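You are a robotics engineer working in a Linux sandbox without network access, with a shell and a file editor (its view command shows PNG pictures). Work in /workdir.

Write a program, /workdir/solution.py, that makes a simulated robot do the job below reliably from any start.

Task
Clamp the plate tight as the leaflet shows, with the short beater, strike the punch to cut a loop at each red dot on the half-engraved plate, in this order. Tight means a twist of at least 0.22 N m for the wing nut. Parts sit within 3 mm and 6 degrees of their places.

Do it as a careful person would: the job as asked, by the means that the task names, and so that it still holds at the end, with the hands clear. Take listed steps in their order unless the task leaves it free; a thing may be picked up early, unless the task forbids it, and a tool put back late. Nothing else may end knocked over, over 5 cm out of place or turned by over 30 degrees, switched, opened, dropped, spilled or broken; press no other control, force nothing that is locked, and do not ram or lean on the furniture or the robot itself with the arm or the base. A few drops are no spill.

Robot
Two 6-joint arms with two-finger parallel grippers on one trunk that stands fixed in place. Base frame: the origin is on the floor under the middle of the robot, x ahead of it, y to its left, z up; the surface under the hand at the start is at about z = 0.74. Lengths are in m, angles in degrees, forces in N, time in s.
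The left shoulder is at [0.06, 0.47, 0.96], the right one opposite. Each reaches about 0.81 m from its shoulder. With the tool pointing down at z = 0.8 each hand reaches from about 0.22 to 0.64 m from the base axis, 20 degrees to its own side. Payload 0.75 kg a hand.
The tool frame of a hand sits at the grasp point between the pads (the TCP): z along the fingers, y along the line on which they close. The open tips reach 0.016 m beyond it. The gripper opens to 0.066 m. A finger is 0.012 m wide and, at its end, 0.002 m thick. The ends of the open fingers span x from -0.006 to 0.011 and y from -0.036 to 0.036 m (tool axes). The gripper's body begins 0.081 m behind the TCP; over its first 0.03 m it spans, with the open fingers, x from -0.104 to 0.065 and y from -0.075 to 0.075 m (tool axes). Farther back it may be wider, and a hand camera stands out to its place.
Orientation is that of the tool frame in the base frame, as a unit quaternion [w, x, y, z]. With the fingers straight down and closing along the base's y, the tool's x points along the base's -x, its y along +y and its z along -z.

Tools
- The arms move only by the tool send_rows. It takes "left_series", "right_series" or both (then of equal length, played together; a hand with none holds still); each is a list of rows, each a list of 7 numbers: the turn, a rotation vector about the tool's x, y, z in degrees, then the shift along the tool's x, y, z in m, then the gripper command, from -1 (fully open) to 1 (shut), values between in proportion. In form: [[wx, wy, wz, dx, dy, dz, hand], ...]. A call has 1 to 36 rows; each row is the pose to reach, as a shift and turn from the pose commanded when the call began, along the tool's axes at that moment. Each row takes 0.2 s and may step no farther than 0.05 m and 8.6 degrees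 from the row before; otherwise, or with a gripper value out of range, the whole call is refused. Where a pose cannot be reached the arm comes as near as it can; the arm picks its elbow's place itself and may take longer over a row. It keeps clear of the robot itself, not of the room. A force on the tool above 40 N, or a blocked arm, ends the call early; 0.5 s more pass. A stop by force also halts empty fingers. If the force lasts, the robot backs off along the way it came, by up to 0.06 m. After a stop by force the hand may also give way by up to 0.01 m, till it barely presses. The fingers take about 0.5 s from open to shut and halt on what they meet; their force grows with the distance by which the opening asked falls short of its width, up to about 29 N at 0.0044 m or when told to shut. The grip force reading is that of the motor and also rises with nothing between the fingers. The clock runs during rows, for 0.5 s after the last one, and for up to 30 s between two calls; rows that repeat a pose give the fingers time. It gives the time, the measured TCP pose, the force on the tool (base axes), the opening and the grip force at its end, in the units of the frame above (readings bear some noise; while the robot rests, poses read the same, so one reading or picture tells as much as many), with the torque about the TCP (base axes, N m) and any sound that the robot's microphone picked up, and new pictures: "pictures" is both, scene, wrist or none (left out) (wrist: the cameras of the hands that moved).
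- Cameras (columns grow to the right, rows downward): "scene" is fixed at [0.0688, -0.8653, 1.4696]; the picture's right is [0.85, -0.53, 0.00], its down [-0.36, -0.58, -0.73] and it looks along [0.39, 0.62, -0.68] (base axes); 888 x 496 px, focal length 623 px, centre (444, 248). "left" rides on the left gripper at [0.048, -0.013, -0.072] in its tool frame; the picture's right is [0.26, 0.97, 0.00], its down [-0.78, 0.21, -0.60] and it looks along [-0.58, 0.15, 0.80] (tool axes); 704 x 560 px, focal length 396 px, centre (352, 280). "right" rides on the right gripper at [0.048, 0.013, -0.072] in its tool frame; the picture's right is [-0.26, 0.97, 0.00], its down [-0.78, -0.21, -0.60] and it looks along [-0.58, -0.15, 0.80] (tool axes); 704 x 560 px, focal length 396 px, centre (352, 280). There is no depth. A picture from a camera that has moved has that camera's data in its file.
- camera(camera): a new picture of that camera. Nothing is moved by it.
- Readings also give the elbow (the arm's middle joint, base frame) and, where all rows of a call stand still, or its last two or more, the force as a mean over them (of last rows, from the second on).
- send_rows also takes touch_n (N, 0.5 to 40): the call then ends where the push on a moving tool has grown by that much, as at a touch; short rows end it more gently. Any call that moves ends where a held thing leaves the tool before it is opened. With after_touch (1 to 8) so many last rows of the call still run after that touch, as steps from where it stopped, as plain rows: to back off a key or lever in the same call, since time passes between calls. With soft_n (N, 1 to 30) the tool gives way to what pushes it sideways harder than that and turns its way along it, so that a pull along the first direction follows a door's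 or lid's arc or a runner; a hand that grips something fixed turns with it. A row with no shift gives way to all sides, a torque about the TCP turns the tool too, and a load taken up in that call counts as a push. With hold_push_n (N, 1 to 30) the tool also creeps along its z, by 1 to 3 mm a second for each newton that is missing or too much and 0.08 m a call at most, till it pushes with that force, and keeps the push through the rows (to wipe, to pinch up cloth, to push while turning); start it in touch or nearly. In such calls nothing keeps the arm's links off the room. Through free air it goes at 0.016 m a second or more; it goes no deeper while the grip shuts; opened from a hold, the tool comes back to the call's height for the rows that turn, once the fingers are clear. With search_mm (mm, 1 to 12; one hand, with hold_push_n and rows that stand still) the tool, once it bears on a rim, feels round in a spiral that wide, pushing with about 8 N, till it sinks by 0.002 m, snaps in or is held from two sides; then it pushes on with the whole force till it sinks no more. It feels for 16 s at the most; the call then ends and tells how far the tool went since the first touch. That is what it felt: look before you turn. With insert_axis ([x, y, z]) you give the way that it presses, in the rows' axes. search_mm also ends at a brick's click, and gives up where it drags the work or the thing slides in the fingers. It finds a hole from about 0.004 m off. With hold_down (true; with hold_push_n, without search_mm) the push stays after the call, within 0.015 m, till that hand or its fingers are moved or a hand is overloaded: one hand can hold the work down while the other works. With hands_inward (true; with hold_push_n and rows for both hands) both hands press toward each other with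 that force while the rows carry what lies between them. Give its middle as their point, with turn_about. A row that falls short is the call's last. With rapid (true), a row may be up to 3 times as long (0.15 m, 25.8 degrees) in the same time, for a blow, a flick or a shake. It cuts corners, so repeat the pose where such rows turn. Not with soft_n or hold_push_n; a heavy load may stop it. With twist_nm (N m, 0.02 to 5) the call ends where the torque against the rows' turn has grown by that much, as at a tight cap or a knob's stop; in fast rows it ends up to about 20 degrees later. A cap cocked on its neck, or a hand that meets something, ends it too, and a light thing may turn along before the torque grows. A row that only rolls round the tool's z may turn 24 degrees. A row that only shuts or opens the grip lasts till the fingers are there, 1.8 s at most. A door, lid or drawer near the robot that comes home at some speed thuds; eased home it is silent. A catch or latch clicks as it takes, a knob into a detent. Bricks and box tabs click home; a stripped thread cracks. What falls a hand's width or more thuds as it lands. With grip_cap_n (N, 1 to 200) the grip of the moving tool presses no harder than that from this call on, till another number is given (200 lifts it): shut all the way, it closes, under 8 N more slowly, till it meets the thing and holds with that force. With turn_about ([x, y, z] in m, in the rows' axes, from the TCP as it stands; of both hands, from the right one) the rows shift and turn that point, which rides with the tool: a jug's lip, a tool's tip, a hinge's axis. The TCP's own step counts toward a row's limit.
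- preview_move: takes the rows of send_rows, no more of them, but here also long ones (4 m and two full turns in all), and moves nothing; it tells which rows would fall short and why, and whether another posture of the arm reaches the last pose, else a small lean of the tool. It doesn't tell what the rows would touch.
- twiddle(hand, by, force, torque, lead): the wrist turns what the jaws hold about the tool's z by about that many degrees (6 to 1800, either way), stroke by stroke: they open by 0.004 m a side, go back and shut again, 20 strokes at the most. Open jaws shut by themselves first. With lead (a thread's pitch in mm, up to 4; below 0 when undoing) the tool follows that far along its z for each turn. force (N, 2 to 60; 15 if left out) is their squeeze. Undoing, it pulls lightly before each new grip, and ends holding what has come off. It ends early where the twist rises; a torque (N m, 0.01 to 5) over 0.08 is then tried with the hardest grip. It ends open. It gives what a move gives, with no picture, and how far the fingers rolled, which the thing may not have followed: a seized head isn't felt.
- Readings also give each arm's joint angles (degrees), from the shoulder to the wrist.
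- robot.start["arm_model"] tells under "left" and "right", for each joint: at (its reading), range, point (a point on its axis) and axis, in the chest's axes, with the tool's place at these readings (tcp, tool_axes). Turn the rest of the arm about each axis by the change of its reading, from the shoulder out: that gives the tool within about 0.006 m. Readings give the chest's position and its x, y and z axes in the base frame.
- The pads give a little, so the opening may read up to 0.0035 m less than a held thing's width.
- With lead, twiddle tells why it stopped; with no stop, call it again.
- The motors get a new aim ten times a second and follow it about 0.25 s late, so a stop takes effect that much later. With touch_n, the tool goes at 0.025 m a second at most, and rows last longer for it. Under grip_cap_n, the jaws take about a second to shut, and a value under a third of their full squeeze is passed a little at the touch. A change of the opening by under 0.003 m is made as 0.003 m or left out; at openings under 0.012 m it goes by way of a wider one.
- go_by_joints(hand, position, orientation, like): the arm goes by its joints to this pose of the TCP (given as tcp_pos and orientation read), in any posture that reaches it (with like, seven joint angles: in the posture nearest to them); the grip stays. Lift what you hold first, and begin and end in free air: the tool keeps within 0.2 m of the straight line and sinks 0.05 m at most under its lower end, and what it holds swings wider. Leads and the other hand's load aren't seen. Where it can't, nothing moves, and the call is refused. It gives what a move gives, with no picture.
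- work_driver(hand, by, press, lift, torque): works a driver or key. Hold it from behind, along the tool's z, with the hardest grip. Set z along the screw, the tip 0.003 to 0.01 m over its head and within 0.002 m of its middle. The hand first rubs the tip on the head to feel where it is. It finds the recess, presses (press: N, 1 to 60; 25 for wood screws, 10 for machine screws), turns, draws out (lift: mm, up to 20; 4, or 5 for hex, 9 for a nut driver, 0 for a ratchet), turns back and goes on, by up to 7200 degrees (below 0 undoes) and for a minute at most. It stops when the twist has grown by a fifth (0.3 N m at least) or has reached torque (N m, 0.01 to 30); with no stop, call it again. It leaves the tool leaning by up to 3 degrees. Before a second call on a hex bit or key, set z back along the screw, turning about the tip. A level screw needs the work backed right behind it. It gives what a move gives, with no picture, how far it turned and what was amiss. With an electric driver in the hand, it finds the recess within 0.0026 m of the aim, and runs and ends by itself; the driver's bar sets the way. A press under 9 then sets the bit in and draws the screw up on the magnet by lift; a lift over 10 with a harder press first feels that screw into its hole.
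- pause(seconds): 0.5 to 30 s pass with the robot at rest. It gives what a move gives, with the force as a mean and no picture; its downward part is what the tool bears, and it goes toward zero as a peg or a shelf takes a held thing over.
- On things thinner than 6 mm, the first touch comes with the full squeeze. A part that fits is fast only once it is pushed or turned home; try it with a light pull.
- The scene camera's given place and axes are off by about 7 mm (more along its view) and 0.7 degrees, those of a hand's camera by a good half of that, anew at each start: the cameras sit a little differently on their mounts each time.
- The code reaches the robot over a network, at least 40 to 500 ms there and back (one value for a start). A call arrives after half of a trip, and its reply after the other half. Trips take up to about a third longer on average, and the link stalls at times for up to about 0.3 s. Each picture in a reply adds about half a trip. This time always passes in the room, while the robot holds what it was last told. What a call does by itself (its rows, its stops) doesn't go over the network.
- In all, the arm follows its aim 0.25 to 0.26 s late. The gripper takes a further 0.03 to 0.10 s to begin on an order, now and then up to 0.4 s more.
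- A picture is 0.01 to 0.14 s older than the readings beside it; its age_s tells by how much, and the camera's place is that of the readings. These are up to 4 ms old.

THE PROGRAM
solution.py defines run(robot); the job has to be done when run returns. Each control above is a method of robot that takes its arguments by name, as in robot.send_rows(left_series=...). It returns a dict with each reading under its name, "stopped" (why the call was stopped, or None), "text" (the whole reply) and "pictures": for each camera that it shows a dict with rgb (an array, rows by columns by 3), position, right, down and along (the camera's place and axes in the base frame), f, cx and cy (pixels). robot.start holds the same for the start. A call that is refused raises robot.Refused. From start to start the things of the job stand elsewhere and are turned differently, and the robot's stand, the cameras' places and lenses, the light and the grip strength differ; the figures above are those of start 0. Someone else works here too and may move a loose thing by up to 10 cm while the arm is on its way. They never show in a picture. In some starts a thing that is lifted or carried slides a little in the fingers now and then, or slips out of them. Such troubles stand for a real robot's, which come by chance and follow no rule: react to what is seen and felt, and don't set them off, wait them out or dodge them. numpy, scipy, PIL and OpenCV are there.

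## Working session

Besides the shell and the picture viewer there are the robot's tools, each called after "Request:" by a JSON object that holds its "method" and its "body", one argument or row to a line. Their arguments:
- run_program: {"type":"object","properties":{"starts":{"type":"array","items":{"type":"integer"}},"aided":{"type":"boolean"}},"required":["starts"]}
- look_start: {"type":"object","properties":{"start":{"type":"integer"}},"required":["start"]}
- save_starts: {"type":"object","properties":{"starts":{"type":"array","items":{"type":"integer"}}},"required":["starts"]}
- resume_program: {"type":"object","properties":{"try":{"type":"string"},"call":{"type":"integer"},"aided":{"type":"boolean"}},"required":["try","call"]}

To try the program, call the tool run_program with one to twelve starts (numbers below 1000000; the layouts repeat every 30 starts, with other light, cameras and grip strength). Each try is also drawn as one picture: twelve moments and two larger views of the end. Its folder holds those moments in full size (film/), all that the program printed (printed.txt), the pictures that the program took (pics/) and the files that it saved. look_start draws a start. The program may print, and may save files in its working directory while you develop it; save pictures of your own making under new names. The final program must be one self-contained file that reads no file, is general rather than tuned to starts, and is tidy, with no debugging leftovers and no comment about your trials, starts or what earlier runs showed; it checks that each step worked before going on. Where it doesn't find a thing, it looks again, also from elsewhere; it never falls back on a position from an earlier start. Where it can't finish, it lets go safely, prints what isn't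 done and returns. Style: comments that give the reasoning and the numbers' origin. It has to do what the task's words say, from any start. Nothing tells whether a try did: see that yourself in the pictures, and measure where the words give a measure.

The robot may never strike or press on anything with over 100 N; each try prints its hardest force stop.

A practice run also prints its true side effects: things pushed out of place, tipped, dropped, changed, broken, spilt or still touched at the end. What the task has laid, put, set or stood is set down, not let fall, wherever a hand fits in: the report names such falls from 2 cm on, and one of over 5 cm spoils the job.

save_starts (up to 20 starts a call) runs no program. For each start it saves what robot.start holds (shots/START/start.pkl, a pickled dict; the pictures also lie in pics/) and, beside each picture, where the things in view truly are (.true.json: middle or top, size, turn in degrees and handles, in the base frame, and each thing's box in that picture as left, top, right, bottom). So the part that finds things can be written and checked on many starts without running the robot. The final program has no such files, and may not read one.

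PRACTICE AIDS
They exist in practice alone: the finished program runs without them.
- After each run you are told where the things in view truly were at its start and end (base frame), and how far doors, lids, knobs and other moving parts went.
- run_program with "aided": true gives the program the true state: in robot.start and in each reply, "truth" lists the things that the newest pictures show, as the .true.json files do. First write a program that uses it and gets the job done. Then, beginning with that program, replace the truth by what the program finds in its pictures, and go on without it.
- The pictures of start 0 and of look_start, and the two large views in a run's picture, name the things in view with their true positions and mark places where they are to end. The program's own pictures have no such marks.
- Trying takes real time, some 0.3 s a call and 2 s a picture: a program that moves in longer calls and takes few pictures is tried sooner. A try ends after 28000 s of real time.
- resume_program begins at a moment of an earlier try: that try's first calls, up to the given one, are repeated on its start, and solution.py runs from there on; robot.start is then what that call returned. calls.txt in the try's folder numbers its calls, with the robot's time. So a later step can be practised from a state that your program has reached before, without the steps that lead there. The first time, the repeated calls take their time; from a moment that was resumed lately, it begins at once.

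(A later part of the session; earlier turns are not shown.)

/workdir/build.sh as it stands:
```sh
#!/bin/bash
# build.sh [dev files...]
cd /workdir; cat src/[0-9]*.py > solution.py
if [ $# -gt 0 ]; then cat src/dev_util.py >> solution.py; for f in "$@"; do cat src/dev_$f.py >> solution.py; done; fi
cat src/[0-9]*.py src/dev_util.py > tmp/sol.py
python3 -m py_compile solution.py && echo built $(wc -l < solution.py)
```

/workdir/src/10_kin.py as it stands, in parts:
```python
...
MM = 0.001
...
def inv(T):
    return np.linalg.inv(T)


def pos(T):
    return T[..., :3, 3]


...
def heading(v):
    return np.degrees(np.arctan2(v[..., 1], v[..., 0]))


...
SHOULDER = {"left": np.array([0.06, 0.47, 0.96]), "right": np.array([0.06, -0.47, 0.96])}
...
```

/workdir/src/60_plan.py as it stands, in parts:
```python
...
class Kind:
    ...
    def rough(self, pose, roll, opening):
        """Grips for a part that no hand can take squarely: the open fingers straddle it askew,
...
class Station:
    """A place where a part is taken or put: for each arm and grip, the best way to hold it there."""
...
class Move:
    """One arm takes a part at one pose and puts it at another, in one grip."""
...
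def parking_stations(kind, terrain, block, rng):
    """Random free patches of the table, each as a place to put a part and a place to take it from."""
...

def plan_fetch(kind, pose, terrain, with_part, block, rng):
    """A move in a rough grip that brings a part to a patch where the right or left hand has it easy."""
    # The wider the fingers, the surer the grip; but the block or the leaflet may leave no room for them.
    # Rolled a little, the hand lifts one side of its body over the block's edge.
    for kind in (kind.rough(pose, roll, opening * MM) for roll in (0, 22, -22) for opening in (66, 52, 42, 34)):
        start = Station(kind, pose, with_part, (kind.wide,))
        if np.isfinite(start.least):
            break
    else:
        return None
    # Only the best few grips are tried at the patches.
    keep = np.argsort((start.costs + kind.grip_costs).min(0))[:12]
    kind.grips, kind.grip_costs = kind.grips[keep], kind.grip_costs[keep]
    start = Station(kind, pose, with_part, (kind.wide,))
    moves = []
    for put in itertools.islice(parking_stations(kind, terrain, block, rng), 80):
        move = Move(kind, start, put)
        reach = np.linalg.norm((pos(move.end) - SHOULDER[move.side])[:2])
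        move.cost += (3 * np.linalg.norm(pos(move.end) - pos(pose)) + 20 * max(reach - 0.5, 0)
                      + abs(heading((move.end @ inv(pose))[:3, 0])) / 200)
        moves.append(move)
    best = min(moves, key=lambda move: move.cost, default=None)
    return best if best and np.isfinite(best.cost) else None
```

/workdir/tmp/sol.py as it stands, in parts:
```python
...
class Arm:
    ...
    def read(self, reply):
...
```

```bash
cd /workdir; cat src/10_kin.py; cat src/dev_util.py src/dev_r.py
```

```text
import contextlib
import copy
import itertools
from types import SimpleNamespace

import cv2
import numpy as np
from scipy.optimize import least_squares
from scipy.spatial import ConvexHull
from scipy.spatial.transform import Rotation

MM = 0.001
EX, EY, EZ = np.eye(3)
TABLE = 0.74                                   # height of the table top, from the task


class Failed(Exception):
    """A step did not work out; the message says which."""


class Stopped(Failed):
    """The robot ended a move early."""


class Lost(Failed):
    """A thing is not where it was thought to be, on the table or in the hand."""


class Moved(Lost):
    """A thing was gone when the hand came for it."""

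    def __init__(self, thing):
        super().__init__(f"the {thing.name} is not where it was")
        self.thing = thing


def note(*words):
    print(*words, flush=True)


# ----------------------------------------------------------------------------------------------
# Poses (4 x 4 matrices, angles in degrees; everything also works on stacks of them)
# ----------------------------------------------------------------------------------------------

def unit(v):
    return v / (np.linalg.norm(v, axis=-1, keepdims=True) + 1e-12)


def turn(axis, degrees):
    """Pose that turns about the x, y or z axis (0, 1, 2)."""
    a = np.radians(degrees)
    T = np.zeros(np.shape(a) + (4, 4))
    i, j = (axis + 1) % 3, (axis + 2) % 3
    T[..., axis, axis] = T[..., 3, 3] = 1
    T[..., i, i] = T[..., j, j] = np.cos(a)
    T[..., j, i] = np.sin(a)
    T[..., i, j] = -np.sin(a)
    return T


def shift(x, y=None, z=None):
    """Pose that shifts by a vector, or by three numbers."""
    v = np.asarray(x, float) if y is None else np.stack(np.broadcast_arrays(x, y, z), -1)
    T = np.zeros(v.shape[:-1] + (4, 4)) + np.eye(4)
    T[..., :3, 3] = v
    return T


def twist(v):
    """Pose from a shift and a rotation vector in radians (six numbers)."""
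    T = shift(v[:3])
    T[:3, :3] = Rotation.from_rotvec(v[3:]).as_matrix()
    return T


def untwist(T):
    return np.concatenate([pos(T), Rotation.from_matrix(T[..., :3, :3]).as_rotvec()], -1)


def inv(T):
    return np.linalg.inv(T)


def pos(T):
    return T[..., :3, 3]


def apply(T, points):
    return points @ np.swapaxes(T[..., :3, :3], -1, -2) + T[..., None, :3, 3]


def angle_between(a, b):
    return np.degrees(np.arccos(np.clip((unit(a) * unit(b)).sum(-1), -1, 1)))


def heading(v):
    return np.degrees(np.arctan2(v[..., 1], v[..., 0]))


def wrap(degrees, period=360):
    return (degrees + period / 2) % period - period / 2


def about(point, T):
    """The motion T, carried out about a point instead of the origin."""
    return shift(point) @ T @ shift(-np.asarray(point))


def pointing(yaw, pitch=0.0):
    """Tool axes with the fingers down and closing across `yaw`, then tipped forward by `pitch`."""
    return turn(2, yaw) @ turn(1, 180 - np.asarray(pitch, float))


# ----------------------------------------------------------------------------------------------
# Arm kinematics. Lengths and joint ranges are those of robot.start["arm_model"]; the left arm's
# joints 1, 4 and 6 count the other way round.
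# ----------------------------------------------------------------------------------------------

SIDES = ("left", "right")
SHOULDER = {"left": np.array([0.06, 0.47, 0.96]), "right": np.array([0.06, -0.47, 0.96])}
JOINT_SIGN = {"left": np.array([-1, 1, 1, -1, 1, -1.0]), "right": np.ones(6)}
UPPER_ARM, FOREARM, HAND = np.array([0.05955, 0, 0.3]), 0.3, 0.2
# Ranges with room for offsets and friction. The elbow stays bent by 9 degrees and the wrist by
# 14, since rows are poses and a straight elbow or wrist leaves the joints undetermined.
Q_LOW = np.array([-100, -60, 20, -165, 14, -168.0])
Q_HIGH = np.array([100, 69, 165, 165, 121, 168.0])


def nearest_side(point):
    return "left" if point[1] > 0 else "right"


def links(side, q):
    """Frames after each of the six joints; the last one is the tool's."""
    waist = shift(SHOULDER[side]) @ turn(2, q[..., 0])
    upper = waist @ turn(1, q[..., 1])
    fore = upper @ shift(UPPER_ARM) @ turn(1, q[..., 2])
    rolled = fore @ shift(FOREARM * EZ) @ turn(2, q[..., 3])
    wrist = rolled @ turn(1, q[..., 4])
    return waist, upper, fore, rolled, wrist, wrist @ shift(HAND * EZ) @ turn(2, q[..., 5])


def fk(side, q):
    return links(side, q)[-1]


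def ik(side, T):
    """Joint angles for tool poses, elbow up. Where the arm is too short it is stretched out straight."""
    w = pos(T) - HAND * T[..., :3, 2] - SHOULDER[side]
    upper, crook = np.linalg.norm(UPPER_ARM), np.arctan2(UPPER_ARM[0], UPPER_ARM[2])
    c = ((w ** 2).sum(-1) - upper ** 2 - FOREARM ** 2) / (2 * upper * FOREARM)
    bend = np.arccos(np.clip(c, -1, 1))
    lean = (np.arctan2(np.hypot(w[..., 0], w[..., 1]), w[..., 2])
            - np.arctan2(FOREARM * np.sin(bend), upper + FOREARM * np.cos(bend)))
    q1, q2, q3 = heading(w), np.degrees(lean - crook), np.degrees(bend + crook)
    M = turn(1, -q2 - q3) @ turn(2, -q1) @ T
    q5 = np.degrees(np.arccos(np.clip(M[..., 2, 2], -1, 1)))
    q6 = np.degrees(np.arctan2(M[..., 2, 1], -M[..., 2, 0]))
    return np.stack([q1, q2, q3, heading(M[..., :3, 2]), q5, q6], -1)


def joint_room(q):
    """Degrees left to the nearest end of a joint's range; below zero if out of reach."""
    return np.minimum(q - Q_LOW, Q_HIGH - q).min(-1)


def posture(side, T, near, point=np.zeros(3), keep=()):
    """Joint angles for a tool pose. At the end of the reach, or with some joints kept as in `near`,
    the hand tips a little instead, so that `point` (tool frame) still gets to its place."""
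    q = ik(side, T)
    if joint_room(q) >= 0 and not keep:
        return q
    if keep or abs(q - near).max() < 45:
        q = np.array(near)
    free = np.setdiff1d(range(6), keep)

    def misses(x):
        q[free] = x
        F = fk(side, q)
        return np.r_[pos((F - T) @ shift(point)) / (0.1 * MM), np.degrees(untwist(F @ inv(T))[3:])]

    low, high = Q_LOW[free], Q_HIGH[free]
    q[free] = least_squares(misses, np.clip(q[free], low + 1e-3, high - 1e-3), bounds=(low, high), max_nfev=40).x
    return q


def jacobian(side, q):
    """Shift (m) and turn (rad) of the tool, in base axes, for one degree of each joint."""
    frames = links(side, q)
    axes = np.array([T[:3, k] for T, k in zip(frames, (2, 1, 1, 2, 1, 2))])
    arms = pos(frames[-1]) - np.array([pos(T) for T in frames])
    return np.radians(np.c_[np.cross(axes, arms), axes].T)


def gravity_torque(side, q, load):
    """N m on each joint from the links (about 0.8, 0.7 and 0.9 kg) and a load at the TCP."""
    frames = links(side, q)
    s, e, w, t = (pos(frames[k]) for k in (1, 2, 3, 5))
    masses = [(0.8, s + 0.7 * (e - s), 1), (0.73, e + 0.55 * (w - e), 2),
              (0.9, w + 0.4 * (t - w), 5), (load, t, 5)]
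    return np.array([sum(np.cross(c - pos(T), -9.81 * m * EZ) @ T[:3, k]
                         for m, c, last in masses if j <= last)
                     for j, (T, k) in enumerate(zip(frames, (2, 1, 1, 2, 1, 2)))])


import pickle
np.set_printoptions(linewidth=200, suppress=True, precision=2)
def draw(view, things, scale=1, crop=None, size=None):
    """things: list of (shape, T). returns BGR image"""
    im = np.clip(view.image, 0, 255).astype(np.uint8)[:, :, ::-1].copy()
    o = np.zeros(2)
    if crop is not None:
        c = view.project(np.asarray(crop[0], float)[None])[0]; w = int(crop[1] * view.f / np.linalg.norm(crop[0] - pos(view.camera)))
        o = np.clip(np.round(c - w), -5000, 5000); M = np.float32([[1, 0, -o[0]], [0, 1, -o[1]]]); im = cv2.warpAffine(im, M, (2 * w, 2 * w))
        scale = (size or 400) / (2 * w)
    im = cv2.resize(im, None, fx=scale, fy=scale, interpolation=cv2.INTER_CUBIC if scale > 1 else cv2.INTER_AREA)
    for shape, T in things:
        P, n, c = outline(view, shape, T, 4.0)
        if not len(P): continue
        W = apply(T, P); hid = view.hidden(W)
        for uv, h in zip(view.project(W), hid):
            x = ((uv - o + .5) * scale - .5) * 16
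            if abs(x).max() < 1e6: cv2.circle(im, (int(x[0]), int(x[1])), 14, (0, 0, 255) if h else (0, 255, 0), -1, cv2.LINE_AA, 4)
    return im
def mont(ims, cols, scale=1.0):
    ims = [cv2.resize(i, None, fx=scale, fy=scale, interpolation=cv2.INTER_AREA) for i in ims]
    h = max(i.shape[0] for i in ims); w = max(i.shape[1] for i in ims); rows = (len(ims) + cols - 1) // cols
    M = np.zeros((rows * h, cols * w, 3), np.uint8)
    for k, i in enumerate(ims): M[k // cols * h:k // cols * h + i.shape[0], k % cols * w:k % cols * w + i.shape[1]] = i
    return M
class FakeArm:
    pass
def pack(v):
    return dict(side=v.arm.side, motors=v.motors, opening=v.opening, rgb=v.rgb, f=v.f, c=v.centre, offsets=v.arm.offsets.copy(), mount=v.arm.mount.copy())
def unpack(d, cal=None):
    a = FakeArm(); a.side, a.motors, a.opening = d['side'], d['motors'], d['opening']
    a.offsets, a.mount = (d['offsets'], d['mount']) if cal is None else cal[d['side']]
    return View(a, dict(rgb=d['rgb'], f=d['f'], cx=d['c'][0] + .5, cy=d['c'][1] + .5))
_vinit = View.__init__
def _init(self, arm, picture):
    _vinit(self, arm, picture); self.rgb = picture['rgb']
View.__init__ = _init
NAMES={'round anvil':('anvil',ANVIL),'leather ring':('ring',RING),'half-engraved plate':('plate',PLATE),'heel post':('post',POST),'clamp strap':('strap',STRAP),'wing nut':('nut',NUT),'short beater':('beater',BEATER),'teal punch':('punch',PUNCH),'punch stand':('stand',STAND),'leaflet':('leaflet',LEAFLET)}
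def truth_pose(t):
    n,sh=NAMES[t['name']]
    return n,sh,shift(t['centre'])@turn(2,t['yaw']+(90 if n in('plate','leaflet') else 0))@turn(0,t['tilt'] if n!='punch' else 0)@shift(-sh.middle)
DBG={'n':0,'calls':0}; SEEN=set()
class Counting:
    def __init__(s,r): s.r=r
    def __getattr__(s,n):
        a=getattr(s.r,n)
        if n in('send_rows','go_by_joints','camera','pause','twiddle','preview_move'):
            def f(**k):
                DBG['calls']+=1; r=a(**k); DBG['t']=r.get('time_s',0) if isinstance(r,dict) else 0
                for l in r.get('text','').split('\n'):
                    if 'sound' in l.lower() or 'hear' in l.lower(): LOG('SOUND '+l)
                    elif not l.startswith(('time_s','left','right','chest')) and l.strip() not in ('','done','Done.'):
                        key=''.join(c for c in l if c.isalpha())
                        if key not in SEEN or 'short' in l or 'reach' in l: LOG('TEXT '+l)
                        SEEN.add(key)
                return r
            return f
        return a
def dbg(tag,*a):
    out=[tag]; view=None; th=None; things=[]
    for x in a:
        if isinstance(x,View): view=x
        elif isinstance(x,Thing): th=x; out.append(x.name)
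        elif isinstance(x,tuple) and isinstance(x[-1],Fit): out.append('m%.2f/%d'%(x[1].match,x[1].count)); things.append((x[0],x[1].pose))
        elif isinstance(x,Fit):
            out.append('m%.2f/%d'%(x.match,x.count)); things.append((BLOCK if things or th is None else th.shape,x.pose))
            if len(things)==1 and th is not None and tag=='take': out.append(str(((pos(x.pose)-pos(th.pose))*1e3).round(1)))
        elif isinstance(x,float): out.append('%.4g'%x)
        else: out.append(str(x))
    if view is not None:
        DBG['n']+=1; out.append('#%d'%DBG['n']); cv2.imwrite('d%03d.jpg'%DBG['n'],draw(view,things),[1,88])
    LOG(' '.join(out))
def LOG(s):
    with open('log.txt','a') as f: f.write('[%d %.0fs] %s\n'%(DBG['calls'],DBG.get('t',0),s))
def save_state(shop,name):
    rs=[(a,a.robot) for a in shop.arms.values()]
    for a,r in rs: a.robot=None
    import io
    pickle.dump((shop_state(shop),dict(DBG)),open('state_%s.pkl'%name,'wb'))
    for a,r in rs: a.robot=r
    LOG('STATE %s at call %d'%(name,DBG['calls']))
def shop_state(shop):
    arms={s:{k:v for k,v in a.__dict__.items() if k not in('view','reply','robot','hold')} for s,a in shop.arms.items()}
    for s,a in shop.arms.items(): arms[s]['held']=a.hold and (shop.things.index(a.hold.thing),a.hold.grip)
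    c=shop.calibration
    return dict(arms=arms,views={s:pack(a.view) for s,a in shop.arms.items()},cal={k:v for k,v in c.__dict__.items() if k!='arms'},things=[(t.name,t.pose,t.placed) for t in shop.things])
SHAPES={n:s for n,s in NAMES.values()}
def load_state(robot,path):
    st,d=pickle.load(open(path,'rb')); DBG.update(d); shop=Shop.__new__(Shop); shop.arms={}
    for s,v in st['arms'].items():
        a=Arm.__new__(Arm); a.adrift=False; a.__dict__.update(v); a.robot=robot; a.hold=None; a.view=unpack(st['views'][s]); a.view.arm=a; shop.arms[s]=a
    shop.calibration=Calibration(shop.arms); shop.calibration.__dict__.update(st['cal']); shop.rng=np.random.default_rng(0); shop.things=[]; shop.in_the_way=[]; shop.waiting=None
    for n,T,p in st['things']:
        t=Thing(n,SHAPES[n],T); t.placed=p; shop.things.append(t)
    for a in shop.arms.values():
        if getattr(a,'held',None): t=shop.things[a.held[0]]; a.hold=Hold(shop,a,t,KINDS[t.name],a.held[1])
    return shop
def dev_places(shop):
    places=leaflet_places()
    for p in places:
        for t in shop.things:
            if t.name==p.name and t.placed and np.linalg.norm(pos(shop.block@p.pose)-pos(t.pose))<.02: p.thing=t
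    return places
def tru(shop,a,name,near=None):
    out=[]
    for t in a.reply.get('truth',[]):
        if NAMES.get(t['name'],[0])[0]==name and (near is None or np.linalg.norm(t['centre']-near)<.04):
            out.append('%s y%s t%s'%((apply(inv(shop.block),np.array([t['centre']]))[0]*1e3).round(1),t['yaw'],t['tilt']))
    return ' '.join(out)

import traceback
_run,_fit,_tight,_fe,_let=run,fit_part,tighten_clamp,fetch_early,let_go
def fetch_early(shop,p): save_state(shop,'cal'); _fe(shop,p); save_state(shop,'fetched')
def fit_part(shop,p):
    _fit(shop,p); save_state(shop,'p%d'%(sum(t.placed for t in shop.things)-1))
def tighten_clamp(shop,n): _tight(shop,n); save_state(shop,'tight')
def let_go(shop,c):
    save_state(shop,'last')
    if c and not c.uncut and not any(a.hold for a in shop.arms.values()):
        L=shop.arms['left']; L.open_to(MAX_OPENING); dbg('end',*shop.peek(L,c.dots[1],.2))
    _let(shop,c)
def run(robot):
    try: _run(Counting(robot))
    except Exception: LOG(traceback.format_exc()); raise
```

```bash
cd /workdir; cat src/80_screw.py
```

```text
# ----------------------------------------------------------------------------------------------
# Turning the wing nuts. An upright hand takes a nut by the tips of its wings and rolls it half a
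# turn at a time. Over the far stud the hand has to slant, and a slanted hand can swing only a
# quarter turn round the stud; so there it takes the nut by its tips and by one wing in turn.
# ----------------------------------------------------------------------------------------------

RUN_DOWN = 2150                                 # degrees from where a nut hangs to where it meets the strap
# N m over the reading of a free-running nut. That reading is good to 0.05 N m, so the nut gets 0.22 with room to spare.
TIGHT = 0.35
# The tips span 40.6 mm. Asking 5 mm less gives the full squeeze; but should they slip, the fingers
# do not close past the wings, which would wedge the nut loose again.
ON_TIPS, CLEAR_OF_NUT, HOVER = 35.5 * MM, 58 * MM, 14 * MM
ROLL = np.array([0, 0, 0, 0, 0, 1.0])


class Winding:
    """Works one nut. The hand's `angle` round the stud is zero when it points away from its shoulder."""

    def __init__(self, shop, nut):
        self.shop, self.nut, self.by_wing = shop, nut, False
        self.stud, self.wings = pos(nut.pose)[:2], heading(nut.pose[:3, 0])
        self.turned, self.gap = 0.0, np.inf     # degrees gone, and the height over the strap as last seen
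        self.idle = []                          # angles and twists read while the nut ran free
        side = nearest_side(nut.middle)
        self.arm, self.outward = shop.arms[side], heading(nut.middle - SHOULDER[side])
        # The least slant that keeps elbow and wrist well bent. `share` of a stroke is made by swinging
        # round the stud and the rest by rolling, which tips the fingers but needs no reach.
        for self.span, self.share, self.slant in itertools.chain(
                itertools.product([180], [0], range(0, 13, 2)),
                itertools.product([90], (1, 0.9, 0.8, 0.7, 0.6), range(20, 54, 2))):
            q = ik(side, self.pose(np.array([0, self.span / 2])))
            if q[:, 2].min() > 34 and q[:, 4].min() > 19:
                dbg("winding", side, self.span, self.share, self.slant)
                return
        raise Failed("no hand reaches a nut to turn it")

    @property
    def foot(self):
        return self.shop.block[2, 3] + np.interp(self.turned, [0, RUN_DOWN], [NUT_LOOSE, STRAP_TOP]) * MM

    @property
    def angle(self):
        return wrap(heading(self.arm.tool[:3, 1]) - 90 - self.outward)

    def pose(self, angle):
        """The tool's pose in the grip. A wing is taken in its middle, clear of hub and stud."""
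        out, up, depth = np.array((13, 20, 11) if self.by_wing else (0, 19, 5 if self.share else 8)) * MM
        rest = np.radians((1 - self.share) * angle)
        roll = np.degrees(np.arctan2(np.sin(rest), np.cos(rest) * np.cos(np.radians(self.slant))))
        return (shift(*self.stud, self.foot + up) @ shift(*-polar(out, self.outward + angle), 0)
                @ pointing(self.outward + self.share * angle, self.slant) @ turn(2, -roll) @ shift(0, 0, -depth))

    def arc(self, first, last, up=0.0):
        """Postures from one angle to another, both included."""
        angles = np.linspace(first, last, 2 + int(abs(first - last) * self.share / 7.6))
        return [posture(self.arm.side, shift(up * EZ) @ self.pose(angle), self.arm.q) for angle in angles]

    def roll(self, degrees):
        self.arm.ease([self.arm.aim - ROLL * degrees], 0.055)

    def miss(self, angle):
        """How far the pads are from where they should be."""
        return pos((self.arm.tool - self.pose(angle)) @ shift(0.01 * EZ))

    def glance(self):
        """Sees where the nut is for this arm and how its wings stand; tells whether it is seen."""
        nut, view, fits = self.nut, self.arm.look(), []
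        guess = shift(*self.stud, self.foot) @ turn(2, self.wings)
        for lag in (0, 25, -25, 50, 75, 100, -50):
            fits.append(fit_shape([view], NUT, guess @ turn(2, lag), freedom([2.5] * 3, [1, 1, 15]),
                                  (22, 14, 8, 5, 3, 3), self.shop.solids(nut.middle, nut)))
            if fits[-1].match > 0.7:
                break
        fit = max(fits, key=lambda fit: fit.match)
        lag = wrap(heading(fit.pose[:3, 0]) - self.wings - 40, 180) + 40
        dbg("glance", nut, view, fit, (pos(fit.pose) - pos(guess)) * 1e3, "lag %.0f" % lag, tru(self.shop, self.arm, 'nut', nut.middle), tru(self.shop, self.arm, 'strap', nut.middle))
        if fit.match > 0.45:
            self.stud, self.wings = pos(fit.pose)[:2], self.wings + lag
            self.turned = self.turned and max(self.turned - lag, 0)
            self.gap = fit.pose[2, 3] - self.shop.block[2, 3] - STRAP_TOP * MM
            nut.pose = shift(*pos(nut.pose)[:2], self.foot) @ turn(2, self.wings)
        return fit.match > 0.45

    def sight(self):
        """Comes to the nut from anywhere."""
        shop, arm, terrain = self.shop, self.arm, self.shop.terrain()
        arm.open_to(MAX_OPENING)
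        for angle in (20, -25, 45):
            shop.travel(arm, lookout(shop, arm, self.nut, self.pose(angle), terrain), terrain)
            if self.glance():
                return
        raise Moved(self.nut)

    def choose(self):
        """Picks the grip that suits the wings; gives the angle at which the stroke begins."""
        wings = self.wings - self.outward
        # For the last strokes the tips are taken askew, so that the squeeze helps the turn.
        lead = 15 * (self.turned > RUN_DOWN - self.span)
        if not self.share:
            return wrap(wings - 110, 180) + 20 + lead
        start = wrap(wings - 8, 90) + 8
        self.by_wing = abs(wrap(wings - start, 180)) < 1
        return min(start + lead * (not self.by_wing), 50)

    def state(self, angle):
        a = self.arm; M = np.array(a.reply[a.side + '_ft_torque'])
        return '%s %.0f w %.1f G %.0f Mz %.2f miss %s dq %s' % ('WING' if self.by_wing else 'tips', angle, a.opening * 1e3, a.reply[a.side + '_grasp_force'], M[2], (self.miss(angle) * 1e3).round(1), a.q - a.aim)

    def take(self):
        """Swings back and takes the nut; gives the angle there, or None if that went amiss."""
        arm, start = self.arm, self.choose()
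        arm.open_to(CLEAR_OF_NUT)
        if self.share or abs(self.miss(self.angle)).max() > 4 * MM:
            # Coming down to the hover leaves the shoulder's friction taken up for the last bit.
            arm.follow(self.arc(self.angle, start, HOVER + 8 * MM) + [arm.dipped(self.arc(start, start)[0], -HOVER)], 0.03)
        else:
            self.roll(start - self.angle)
        dbg("hover", self.state(start))
        if not self.glance():
            return self.sight()
        start = self.choose()
        if abs(start - self.angle) > 30:
            return None
        if abs(self.miss(start)).max() > 2.5 * MM:
            arm.descend(arm.line_up(self.pose(start), HOVER - 2 * MM, 0.01 * EZ, 1.5 * MM), speed=0.006)
        elif abs(start - self.angle) > 3:
            self.roll(start - self.angle)
        if abs(self.miss(start)).max() > 4 * MM:
            dbg("MISS", self.state(start))
            return None
        arm.set_grip(0 if self.by_wing else ON_TIPS)
        dbg("grip", self.state(start))
        least, most = (1.5, 8) if self.by_wing else (33, 44)
        if least * MM < arm.opening < most * MM:
            return start
        return arm.set_grip(CLEAR_OF_NUT)

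    def twist(self, angle):
        """The twist on the nut: the reading, less what the joints' friction gave at this angle before."""
        reading = self.arm.reply[self.arm.side + "_ft_torque"][2]
        angles, readings = np.array(self.idle or [(0, reading)]).T
        weights = np.exp(-0.5 * ((angles - angle) / 8) ** 2) + 1e-3
        if self.turned < RUN_DOWN - self.span - 50 and reading < TIGHT:
            self.idle.append((angle, reading))
        return reading - np.average(readings, weights=weights)

    def stroke(self):
        """Turns the nut as far as the hand goes, or till it resists. Gives the twist that it bore
        if it was TIGHT or the grip gave way, and else zero."""
        arm, start = self.arm, self.take()
        if start is None:
            return 0.0
        last = -self.span / 2
        angle, twists, openings, gave = start, [0.0], [arm.opening], False
        try:
            while angle > last and max(twists) < TIGHT and not gave:
                # Till it has caught the thread, the nut is kept down so that it stays on its stud.
                loose, late = self.turned < 200, self.turned + start - angle > RUN_DOWN - 30
                step = min(6 if late else 16 if loose or self.share else 31, angle - last)
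                if self.share:
                    arm.ease(self.arc(angle, angle - step, -3 * MM * loose)[1:], 0.02, hold=1 + late)
                else:
                    self.roll(-step)
                angle -= step
                twists.append(self.twist(angle))
                openings.append(arm.opening)
                gave = (arm.opening > min(openings) + 1.5 * MM if self.by_wing else arm.opening < max(openings) - 1.5 * MM)
                if loose and self.miss(angle)[2] > 5 * MM:
                    break
        except Lost:
            gave = True
        self.wings, self.turned = self.wings - start + self.angle, self.turned + start - self.angle
        if max(twists) > TIGHT / 2:
            arm.relax()
        with contextlib.suppress(Lost):
            arm.set_grip(CLEAR_OF_NUT)
        dbg("stroke", int(self.turned), gave, np.array(twists[1:]), *([(np.array(openings) * 1e3).round(1)] if self.turned > RUN_DOWN else []))
        return max(twists) if gave or max(twists) >= TIGHT else 0.0

    def wind(self, tight):
        """Runs the nut down till it is just short of the strap, or tightens it."""
        self.sight()
        wanted = TIGHT - 0.05
        for _ in range(60):
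            if not tight and self.turned > RUN_DOWN - 200:
                return self.arm.rise(0.03)
            try:
                twist = self.stroke()
                if twist > wanted:
                    self.arm.rise(0.03)
                    self.sight()
                    # Seen from close by, a nut looks up to 2.5 mm higher than it is.
                    if self.turned > RUN_DOWN - 300 and self.gap < 4 * MM:
                        return
                elif twist:
                    # A grip that gives way early is tried anew; weak fingers may get no further than this.
                    wanted = max(wanted - 0.025, 0.22)
            except (Lost, Stopped) as trouble:
                if isinstance(trouble, Moved):
                    raise
                self.arm.open_to(CLEAR_OF_NUT)
                get_clear(self.shop, trouble)
                self.sight()
        raise Failed("a nut does not get tight")


def tighten_clamp(shop, places):
    """All nuts are run down before any is tightened, so that the plate is not tipped."""
    windings = {place: Winding(shop, place.thing) for place in places}
    steps = [(place, False) for place in places[::-1]] + [(place, True) for place in places]
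    for attempt in range(len(steps) + 3):
        place, tight = steps[0]
        try:
            windings[place].wind(tight)
            steps.pop(0)
        except Moved as trouble:                # it has come off its stud
            recover(shop, place.thing, trouble)
            place.thing.placed = False
            fit_part(shop, place)
            windings[place] = Winding(shop, place.thing)
        if not steps:
            return
    raise Failed("a nut keeps coming off its stud")
```

```bash
cd /workdir; cat src/85_strike.py
```

```text
# ----------------------------------------------------------------------------------------------
# Striking the punch. One hand holds it from the side, well under its head. The other holds the
# beater at its balance and strikes with the thick end; between blows it stands aside, and its
# camera tells where the tip is and what has become of the dot.
# ----------------------------------------------------------------------------------------------

KINDS["punch"] = Kind("punch", PUNCH, 0.1, 11.6,
                      [(pinch((0, 0, z), 0, p, 6), abs(p - 74) / 15 + (z - 60) / 15)
                       for p in (68, 74, 80) for z in (60, 66, 72)], ROUND, play=((4, 0.5, 0.8), (1, 3, 1)))
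KINDS["punch"].wide = 45 * MM                   # its head and its lean in the stand must pass too
KINDS["beater"] = Kind("beater", BEATER, 0.3, 46,
                       [(pinch((x, 0, 19), yaw, p, 4), steep(p) + abs(x - 16) / 12)
                        for p in PITCHES[:-3] for x in (10, 16, 22) for yaw in (0, 180)], np.eye(4),
                       play=((8, 2, 2), (1, 6, 1)))
KINDS["beater"].held_shape = BEATER.plain(2.5)
PUNCH_IN_GLARE = PUNCH.plain(1.2)
PUNCH_LENGTH = PUNCH.corners[:, 2].max()
FACE = turn(1, 90) @ shift(-125 * MM, 0, -21 * MM)      # the beater as it stands on its thick end
SWING = 0.16                                    # height from which it strikes


def plan_strikes(shop, punch, beater, dots, holding=None):
    """The moves that take punch and beater, unless `holding` has taken the punch already.
    Each ends at the turn in which the tool is held over the dots."""
    holder = holding.side if holding else shop.nearest_arm(punch.middle).side
    striker = SIDES[holder == SIDES[0]]
    starts = {thing: start_station(shop, thing, shop.terrain(thing)) for thing in (punch, beater)}
    skin = np.concatenate([cover(solid, 8 * MM) for solid in BEATER.solids])

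    def moves(thing, side, costs):
        """From the costs at the dots, by grip and turn: the moves, the cheapest first."""
        kind, start, k = KINDS[thing.name], starts[thing], SIDES.index(side)
        costs = costs + (start.costs[k] + kind.grip_costs)[:, None]
        for grip, spin in zip(*np.unravel_index(np.argsort(costs, None), costs.shape)):
            yield SimpleNamespace(kind=kind, side=side, grip=kind.grips[grip], cost=costs[grip, spin],
                                  start=start.poses[start.choice[k, grip]], end=ROUND[spin])

    def striking(holding, dot):
        """What each grip and turn of the beater costs with the other hand holding the punch on a dot."""
        q = ik(holder, shift(dot) @ holding.end @ holding.grip)
        terrain = Terrain(shop.standing(punch, beater) + arm_shapes(holder, q, holding.kind.width))
        kind, heads = KINDS["beater"], shift(dot + PUNCH_LENGTH * EZ) @ ROUND @ FACE
        costs = pose_costs(striker, heads @ kind.grips[:, None], terrain, (kind.width,), SWING)
        # The beater itself has to pass that hand too, the more widely the better.
        for aside, cost in ((0, np.inf), (5, 1), (10, 0.4)):
            swayed = (shift(circle(aside * MM, 0, n=6))[:, None] @ heads).reshape(-1, 4, 4)
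            costs += np.where(terrain.gap(terrain.wide, swayed, skin).reshape(6, -1).min(0) < 2 * MM, cost, 0)
        return costs

    kind = KINDS["punch"]
    tools = shift(dots)[:, None, None] @ ROUND @ kind.grips[:, None]
    costs = pose_costs(holder, tools, shop.terrain(punch, beater), (kind.width,), 0.07).max(0)
    best, best_cost = None, np.inf
    for first in [holding] if holding else itertools.islice(moves(punch, holder, costs), 12):
        if first.cost < best_cost - 0.5:
            second = next(moves(beater, striker, np.max([striking(first, dot) for dot in dots], 0)))
            if first.cost + second.cost < best_cost:
                best, best_cost = (first, second), first.cost + second.cost
    if best is None:
        raise Failed("the hands do not reach the dots with punch and beater")
    return best


def pale_lines(view, dot, others):
    """Square millimetres of thin pale lines within 16 mm of a dot. Fresh cuts are bluer than brass."""
    chart = Chart(dot[:2] - 0.02, dot[:2] + 0.02, dot[2], MM / 3)
    F, seen = chart.lay(view)
    seen &= ~view.hidden(chart.points.reshape(-1, 3), others, 0).reshape(seen.shape)
    blue = np.where(seen, F @ np.array([1, -1 / 3, -2 / 3]), 9).astype(np.float32)
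    lines = (cv2.morphologyEx(blue, cv2.MORPH_TOPHAT, disc(5)) > 0.3) & seen
    return (lines & (np.linalg.norm(chart.points - dot, axis=-1) < 16 * MM)).sum() / 9


def sight_stand(shop, arm, tool=None):
    """Sees where the punch's stand is now, from near a tool pose or else from above; gives the views."""
    stand, = shop.named("stand")
    for attempt in range(3):
        if tool is None:
            views = shop.peek(arm, stand.middle + 0.06 * EZ, 0.15, -60, 10)
        else:
            shop.travel(arm, lookout(shop, arm, stand, shift(pos(stand.pose)) @ tool, shop.terrain()))
            views = [arm.look()]
        fit = refit(shop, views, stand)
        dbg("stand", stand, *views, fit, (pos(fit.pose) - pos(stand.pose)) * 1e3)
        if fit.match > 0.45:
            stand.pose = fit.pose
            return views
        shop.find_again(stand)
    raise Failed("the punch's stand is not seen clearly")


class Chasing:
    """Both hands at work on the clamped plate."""

    def __init__(self, shop):
        self.shop = shop
        self.plate, self.stand = shop.named("plate")[0], shop.named("stand")[0]
        self.tools = shop.named("punch")[0], shop.named("beater")[0]
        self.dots = apply(self.plate.pose, DOTS)
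        self.uncut = list(range(len(DOTS)))
        self.blank = np.full(len(DOTS), np.inf)  # how much pale line each dot had before the blows
        self.holding = self.striking = None     # the plans for punch and beater
        self.homes = {}                         # where each was first taken, till it is back
        self.post = None                        # the posture in which the striking arm stands aside
        self.bias = np.zeros(3)                 # where the holding arm must aim, less where the dot is

    @property
    def punch(self):
        return self.holding and self.shop.arms[self.holding.side].hold

    @property
    def beater(self):
        return self.striking and self.shop.arms[self.striking.side].hold

    def take_punch(self):
        shop, punch = self.shop, self.tools[0]
        for attempt in range(4):
            if self.punch:
                return self.homes.setdefault("punch", self.punch.origin)
            views = []
            if shop.in_stand(punch):
                # A second view from the side tells how far away the slim punch is.
                views = sight_stand(shop, shop.nearest_arm(self.stand.middle))
                punch.pose = self.stand.pose @ shift(PUNCH_IN_STAND * EZ)
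            self.holding = plan_strikes(shop, *self.tools, self.dots)[0]
            with contextlib.suppress(Moved):
                take(shop, punch, self.holding, 0.05, views)
        raise Failed("the punch could not be taken")

    def take_beater(self):
        shop, beater = self.shop, self.tools[1]
        for attempt in range(4):
            if self.beater:
                return self.homes.setdefault("beater", self.beater.origin)
            self.striking = plan_strikes(shop, *self.tools, self.dots, self.holding)[1]
            take(shop, beater, self.striking)
        raise Failed("the beater could not be taken")

    def mind_punch(self, *poses):
        """Makes the holding arm an obstacle for the other, as it is and with the punch at these poses."""
        hold, arm = self.punch, self.punch.arm
        self.shop.waiting, self.shop.in_the_way = arm, []
        for q in [arm.q] + [ik(arm.side, T @ hold.grip) for T in poses]:
            self.shop.in_the_way += arm_shapes(arm.side, q, arm.opening) + [(PUNCH, fk(arm.side, q) @ inv(hold.grip))]

    def screens(self):
        """What may hide the punch or the plate from the striking hand's camera."""
        return self.shop.solids(self.plate.middle, self.plate) + [
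            (solid, T) for shape, T in self.shop.in_the_way if shape is not PUNCH for solid in shape.solids]

    def aside(self, dot):
        """A posture of the striking arm from which its camera sees the tip on a dot, past the beater."""
        shop, hold, n = self.shop, self.beater, 12000
        arm, terrain = hold.arm, shop.terrain()
        # Random turns of the hand, each with the dot at a random place in the upper part of the picture.
        yaw, lean, pitch, u, v, distance = shop.rng.uniform((-70, -35, -90, -0.75, -0.55, 0.13),
                                                            (70, 35, 90, 0.75, 0.1, 0.26), (n, 6)).T
        axes = turn(2, yaw) @ self.striking.end @ FACE @ self.striking.grip @ turn(0, lean) @ turn(1, pitch)
        sight = arm.mount @ shift(distance[:, None] * unit(np.c_[u, v, np.ones(n)]))
        tools = shift(dot - pos(axes @ sight)) @ axes
        marks = dot + np.r_[circle(20, 3, n=8), circle(7, 20, n=6), circle(7, 40, n=6), circle(7, 60, n=6)] * MM
        view, seen = imagined(arm, np.eye(4), arm.opening), apply(inv(tools), marks).reshape(-1, 3)
        clear = view.inside(view.project(seen), 20) & ~view.hidden(seen, [(s, inv(hold.grip)) for s in BEATER.solids], 3 * MM)
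        clear, eyes = clear.reshape(n, -1), pos(tools @ arm.mount)
        # Seen from straight above, the plate mirrors the ceiling lights.
        q = ik(arm.side, tools)
        far = abs(q - ik(arm.side, shift(dot + PUNCH_LENGTH * EZ) @ self.striking.end @ FACE @ hold.grip)).max(1)
        scores = (3 * clear.mean(1) - 5 * distance - abs(angle_between(eyes - dot, EZ) - 50) / 25
                  - np.where(joint_room(q) < 3, np.inf, 0) - (far / 90) ** 2)
        others, skin = self.screens(), hand_skin(arm, arm.opening)
        best, best_score = None, -np.inf
        for k in np.argsort(-scores):
            if scores[k] <= best_score:
                break
            if terrain.gap(terrain.wide, tools[k:k + 1], skin)[0] > 0.015:
                hidden = imagined(arm, tools[k], arm.opening).hidden(marks, others, 3 * MM)
                score = scores[k] - 3 * (hidden & clear[k]).mean() - 2 * (hidden | ~clear[k])[:8].mean()
                if score > best_score:
                    best, best_score = q[k], score
        if best is None:
            raise Failed("there is no view of the punch's tip")
        dbg("aside", best_score, best)
        return best

    def watch(self, k):
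        """A picture from aside, with the place of dot k as it shows there and what may hide things."""
        hold = self.beater
        if abs(hold.arm.q - self.post).max() > 3:
            self.shop.travel(hold.arm, self.post)
        view = hold.arm.look()
        held = hold.measure(view)
        others = self.screens() + [(solid, hold.pose) for solid in BEATER.solids]
        fit = fit_shape([view], PLATE, self.plate.pose, freedom([2, 2, 1], [0.4] * 3), (10, 7, 5, 3, 3), others)
        dbg("watch", view, (BEATER, held), (PLATE, fit), (pos(fit.pose) - pos(self.plate.pose)) * 1e3,
            untwist(self.striking.grip @ inv(hold.grip)) * ([1e3] * 3 + [57.3] * 3))
        return view, apply(fit.pose, DOTS)[k] if fit.match > 0.4 else self.dots[k], others

    def stand_punch(self, k):
        """Stands the punch on dot k."""
        hold, arm = self.punch, self.punch.arm
        view = arm.look()
        dbg("punch", view, (PUNCH, hold.measure(view)), untwist(self.holding.grip @ inv(hold.grip)) * ([1e3] * 3 + [57.3] * 3))
        for attempt in range(10):
            goal = shift(self.dots[k] + self.bias) @ self.holding.end
            arm.descend(hold.line_up(goal, 10 * MM), 3 * MM)
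            # The tip is on the plate when the hand no longer follows the shoulder's command.
            for _ in range(4):
                before = hold.above(goal)
                arm.ease([arm.dipped(arm.aim, 3 * MM)], 0.003)
                dbg("lower", before * 1e3, hold.above(goal) * 1e3)
                if before - hold.above(goal) < 1.3 * MM:
                    break
            self.mind_punch()
            view, dot, others = self.watch(k)
            guess = shift(dot - self.dots[k] - self.bias) @ hold.pose
            guess[2, 3] = dot[2]
            fit = fit_shape([view], PUNCH_IN_GLARE, guess, freedom([4, 4, 0.2], [1, 1, 0.01]), (14, 9, 6, 4, 3, 3), others)
            miss = (pos(fit.pose) - dot) * [1, 1, 0]
            dbg("tip", view, (PUNCH, fit), miss * 1e3, angle_between(fit.pose[:3, 2], EZ), (pos(hold.pose) - pos(goal)) * 1e3, arm.force, self.bias * 1e3, tru(self.shop, self.beater.arm, 'punch'))
            if fit.match > 0.45:
                self.bias = pos(hold.pose) - self.dots[k] - miss
                if np.linalg.norm(miss) < (1.3 + 0.15 * attempt) * MM:
                    self.blank[k] = min(self.blank[k], pale_lines(view, dot, others))
                    return
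            arm.rise(10 * MM, 0.006)
        raise Failed("the punch does not come to stand on its dot")

    def blow(self, beyond):
        """One blow, by the shoulder alone. The arm trails its command by a quarter of a second, so the
        command goes some way beyond the punch's head for the beater to be at speed when it gets there."""
        hold, arm = self.beater, self.beater.arm
        head = shift(pos(self.punch.pose @ shift(PUNCH_LENGTH * EZ)) - self.bias) @ self.striking.end @ FACE
        touch = posture(arm.side, head @ hold.grip, arm.q)
        top = arm.dipped(touch, -SWING)
        self.shop.travel(arm, top)
        depths = [beyond - 0.138, beyond, beyond, beyond - 0.07, -0.06]     # 0.138 is nearly a rapid row's limit
        try:
            arm.drive(top, [arm.dipped(touch, depth) for depth in depths], 0.15, rapid=True)
        except Stopped as trouble:              # the blow has landed all the same
            dbg("STOP", trouble)
            arm.follow([top], 0.03)

    def cut(self, k):
        """Strikes, harder each time, till a loop shows round dot k."""
        goal = shift(self.dots[k] + self.bias) @ self.holding.end
        self.mind_punch(goal, shift(0.02 * EZ) @ goal)
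        self.post = self.aside(self.dots[k])
        self.shop.travel(self.beater.arm, self.post)
        for beyond in (0.058, 0.068, 0.078, 0.078):
            self.stand_punch(k)
            self.blow(beyond)
            lines = pale_lines(*self.watch(k))
            dbg("blow", k, beyond, self.blank[k], lines, tru(self.shop, self.beater.arm, 'punch'), tru(self.shop, self.beater.arm, 'plate'))
            # A loop covers 85 to 130 square millimetres, the edge of the one next to it under 20.
            if lines - self.blank[k] > 35:
                self.uncut.remove(k)
            self.punch.arm.rise(0.015, 0.006)
            self.mind_punch()
            if k not in self.uncut:
                return
        raise Failed("the blows cut no loop")

    def return_punch(self):
        """Stands the punch in its stand, turned as it was."""
        shop, hold, arm = self.shop, self.punch, self.punch.arm
        shop.end_waiting()
        upright = shift(PUNCH_IN_STAND * EZ) @ turn(2, heading(self.homes["punch"][:3, 0]))
        sight_stand(shop, arm, upright @ hold.grip)
        seat = shift(pos(self.stand.pose)) @ upright
        depth = STAND.corners[:, 2].max() - PUNCH_IN_STAND
        hold.carry(shift((depth + 0.015) * EZ) @ seat)
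        hold.measure(arm.look())
        arm.descend(hold.line_up(shift(depth * EZ) @ seat, 0.01, MM))
        arm.follow(arm.line(arm.tool, shift(1.5 * MM * EZ) @ seat @ hold.grip, 0.005), 0.004)
        dbg("in stand", (pos(hold.pose) - pos(seat)) * 1e3, arm.force)
        hold.release(0.002)
        arm.set_grip(hold.kind.wide)
        arm.follow(arm.line(arm.tool, arm.tool @ shift(0, 0, -0.035)), 0.01)

    def work(self):
        """Goes on from wherever the work stands."""
        if self.uncut:
            self.take_punch()
            self.punch.carry(shift(self.dots[self.uncut[0]] + 0.03 * EZ) @ self.holding.end)
            self.mind_punch()
            self.take_beater()
            while self.uncut:
                self.cut(self.uncut[0])
        if "beater" in self.homes:
            self.take_beater()
            set_down(self.beater, self.homes["beater"])
            del self.homes["beater"]
        if "punch" in self.homes:
            self.take_punch()
            self.return_punch()
            del self.homes["punch"]

    def finish(self):
        for attempt in range(8):
            try:
                return self.work()
            except (Lost, Stopped) as trouble:
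                missing = get_clear(self.shop, trouble)
                self.shop.end_waiting()
                for thing in missing:
                    self.shop.find_again(thing)
        raise Failed("punch and beater keep slipping or catching")
```

```bash
cd /workdir; python3 - <<'E'
import re
s=open('src/60_plan.py').read()
a=s.index('def plan_fetch')
s=s[:a]+'''def plan_fetch(kind, pose, terrain, with_part, block, rng):
    """A move that brings a part to a patch where a hand has it easy; in a rough grip if need be."""
    # The wider the fingers, the surer a rough grip; but the block or the leaflet may leave no room for them.
    # Rolled a little, the hand lifts one side of its body over the block's edge.
    ways = (kind.rough(pose, roll, opening * MM) for roll in (0, 22, -22) for opening in (66, 52, 42, 34))
    for way in itertools.chain([kind], ways):
        start = Station(way, pose, terrain if way.exact else with_part, (way.width, way.wide)[not way.exact:])
        if start.least < (4 if way.exact else np.inf):
            break
    else:
        return None
    if not way.exact:                           # only the best few grips are tried at the patches
        keep = np.argsort((start.costs + way.grip_costs).min(0))[:12]
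        way.grips, way.grip_costs = way.grips[keep], way.grip_costs[keep]
        start = Station(way, pose, with_part, (way.wide,))
    moves = []
    for put in itertools.islice(parking_stations(way, terrain, block, rng), 80):
        move = Move(way, start, put)
        reach = np.linalg.norm((pos(move.end) - SHOULDER[move.side])[:2])
        move.cost += (3 * np.linalg.norm(pos(move.end) - pos(pose)) + 20 * max(reach - 0.5, 0)
                      + abs(heading((move.end @ inv(pose))[:3, 0])) / 200)
        moves.append(move)
    best = min(moves, key=lambda move: move.cost, default=None)
    return best if best and np.isfinite(best.cost) else None
'''
open('src/60_plan.py','w').write(s)
E
./build.sh r; cat tmp/a5.py; cat tmp/a3.py; cat tmp/rv.py; sed -n 1,40p tmp/p4.py
```

```text
built 2704
from sol import *
import time
L=pickle.load(open('layouts.pkl','rb'))
SH={n:s for n,s in NAMES.values()}
for k,name,at in ((0,'strap',(.64,-.111)),(3,'nut',(.696,-.167)),(13,'nut',(.623,-.053)),(27,'post',(.645,-.014))):
    B=L[k]['block']; P=L[k]['parts']
    U=min((U for m,U in P if m==name),key=lambda U:np.linalg.norm(pos(U)[:2]-at))
    own=Terrain([(BLOCK,B)]+[(SH[m],V) for m,V in P if m in('leaflet','stand','punch') or V is U])
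    al=Terrain([(BLOCK,B)]+[(SH[m],V) for m,V in P])
    for o in (66,52,42,34,28):
        t0=time.time(); r=KINDS[name].rough(U,o*MM); s=Station(r,U,own,(r.wide,)); s2=Station(r,U,al,(r.wide,))
        c=(s.costs+r.grip_costs).min(0); T=U@r.grips[c.argmin()]
        print(k,name,o,len(r.grips),'%.1f (%d) %.1f'%(s.least,np.isfinite(c).sum(),s2.least),'yaw %.0f tilt %.0f'%(heading(T[:3,2]),angle_between(T[:3,2],-EZ)),(pos(T@shift(PAD_X,0,.015))-apply(U,SH[name].middle[None])[0])*1e3,'%.1fs'%(time.time()-t0))
from sol import *
L=pickle.load(open('layouts.pkl','rb'))
SH={n:s for n,s in NAMES.values()}
for k in range(30):
    B=L[k]['block']; P=L[k]['parts']
    fixed=[(BLOCK,B)]+[(SH[m],U) for m,U in P if m in('leaflet','stand','punch')]
    t0=Terrain(fixed); out=[]
    for i,(m,U) in enumerate(P):
        if m not in('anvil','ring','plate','post','strap','nut'): continue
        kind=KINDS[m]
        full=Terrain(fixed+[(SH[a],V) for j,(a,V) in enumerate(P) if j!=i and a not in('leaflet','stand','punch')])
        c=Station(kind,U,full,(kind.width,kind.wide)).least
        if c<3: continue
        c0=Station(kind,U,t0,(kind.width,kind.wide)).least
        r=kind.rough(U)
        allp=Terrain([(BLOCK,B)]+[(SH[a],V) for a,V in P]); own=Terrain(fixed+[(SH[m],U)])
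        f=Station(r,U,allp,(r.wide,)).least; f0=Station(r,U,own,(r.wide,)).least
        if f>4: out.append('%s(%.3f,%.3f) sq %.1f/%.1f rough %.1f/%.1f'%(m,U[0,3],U[1,3],c,c0,f,f0))
    print(k,pos(B)[:2].round(2),' | '.join(out),flush=True)
from sol import *
import glob,json,sys,os
def run_dir(r): 
    r=str(r); return glob.glob('/workdir/runs/%03d_start'%int(r.split(':')[0])+(r.split(':')[1] if ':' in r else '*'))[0]
def state(r,name): return load_state(None,run_dir(r)+'/state_%s.pkl'%name)
def pics(r): return sorted(f[:-5] for f in glob.glob(run_dir(r)+'/pics/*.json') if 'scene' not in f and 'true' not in f)
def pic_view(shop,f,opening=.066):
    j=json.load(open(f+'.json')); side=f.split('_')[-1]; a=shop.arms[side]
    C=shift(j['position']); C[:3,:3]=Rotation.from_matrix(np.array([j[k] for k in('right','down','along')]).T).as_matrix()
    a.motors=ik(side,C@inv(a.nominal_mount)); a.opening=opening; j['rgb']=cv2.imread(f+'.png')[:,:,::-1]
    return View(a,j)
from sol import *
import sys,time
L=pickle.load(open('layouts.pkl','rb'))
SH={n:s for n,s in NAMES.values()}
def finished(k):
    B=L[k]['block']; P=L[k]['parts']; shop=Shop.__new__(Shop); shop.in_the_way=[]
    shop.calibration=SimpleNamespace(block=B); shop.arms={s:SimpleNamespace(side=s,hold=None) for s in SIDES}
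    shop.things=[Thing(m,SH[m],U) for m,U in P if m in('stand','punch','beater','leaflet')]
    for pl in leaflet_places(): shop.things.append(Thing(pl.name,SH[pl.name],B@pl.pose@shift(0,0,-.008*(pl.name=='nut'))))
    return shop
if __name__=='__main__':
  for k in map(int,sys.argv[1:]):
    shop=finished(k); B=shop.block; t0=time.time()
    g=lambda n:[t for t in shop.things if t.name==n][0]
    dots=apply(B,np.array([[*polar(52,a),21] for a in DOT_ANGLES])*MM)
    try: a,b=plan_strikes(shop,g('punch'),g('beater'),dots)
    except Failed as e: print(k,e); continue
    Ta=shift(dots[1])@a.end@a.grip; Tb=shift(dots[1]+PUNCH_LENGTH*EZ)@b.end@FACE@b.grip
    print(k,'%.1fs'%(time.time()-t0),a.side[0],'c%.1f'%a.cost,'t%d y%d z%d'%(angle_between(Ta[:3,2],-EZ),heading(Ta[:3,2]),a.grip[2,3]*1e3),ik(a.side,Ta).astype(int),ik(a.side,a.start@a.grip).astype(int),'| c%.1f t%d y%d'%(b.cost,angle_between(Tb[:3,2],-EZ),heading(b.end[:3,0])),ik(b.side,Tb).astype(int),'f%d'%[Fork(shop,t) for t in shop.things if t.name=='nut'][0].lift.__mul__(1e3))
```

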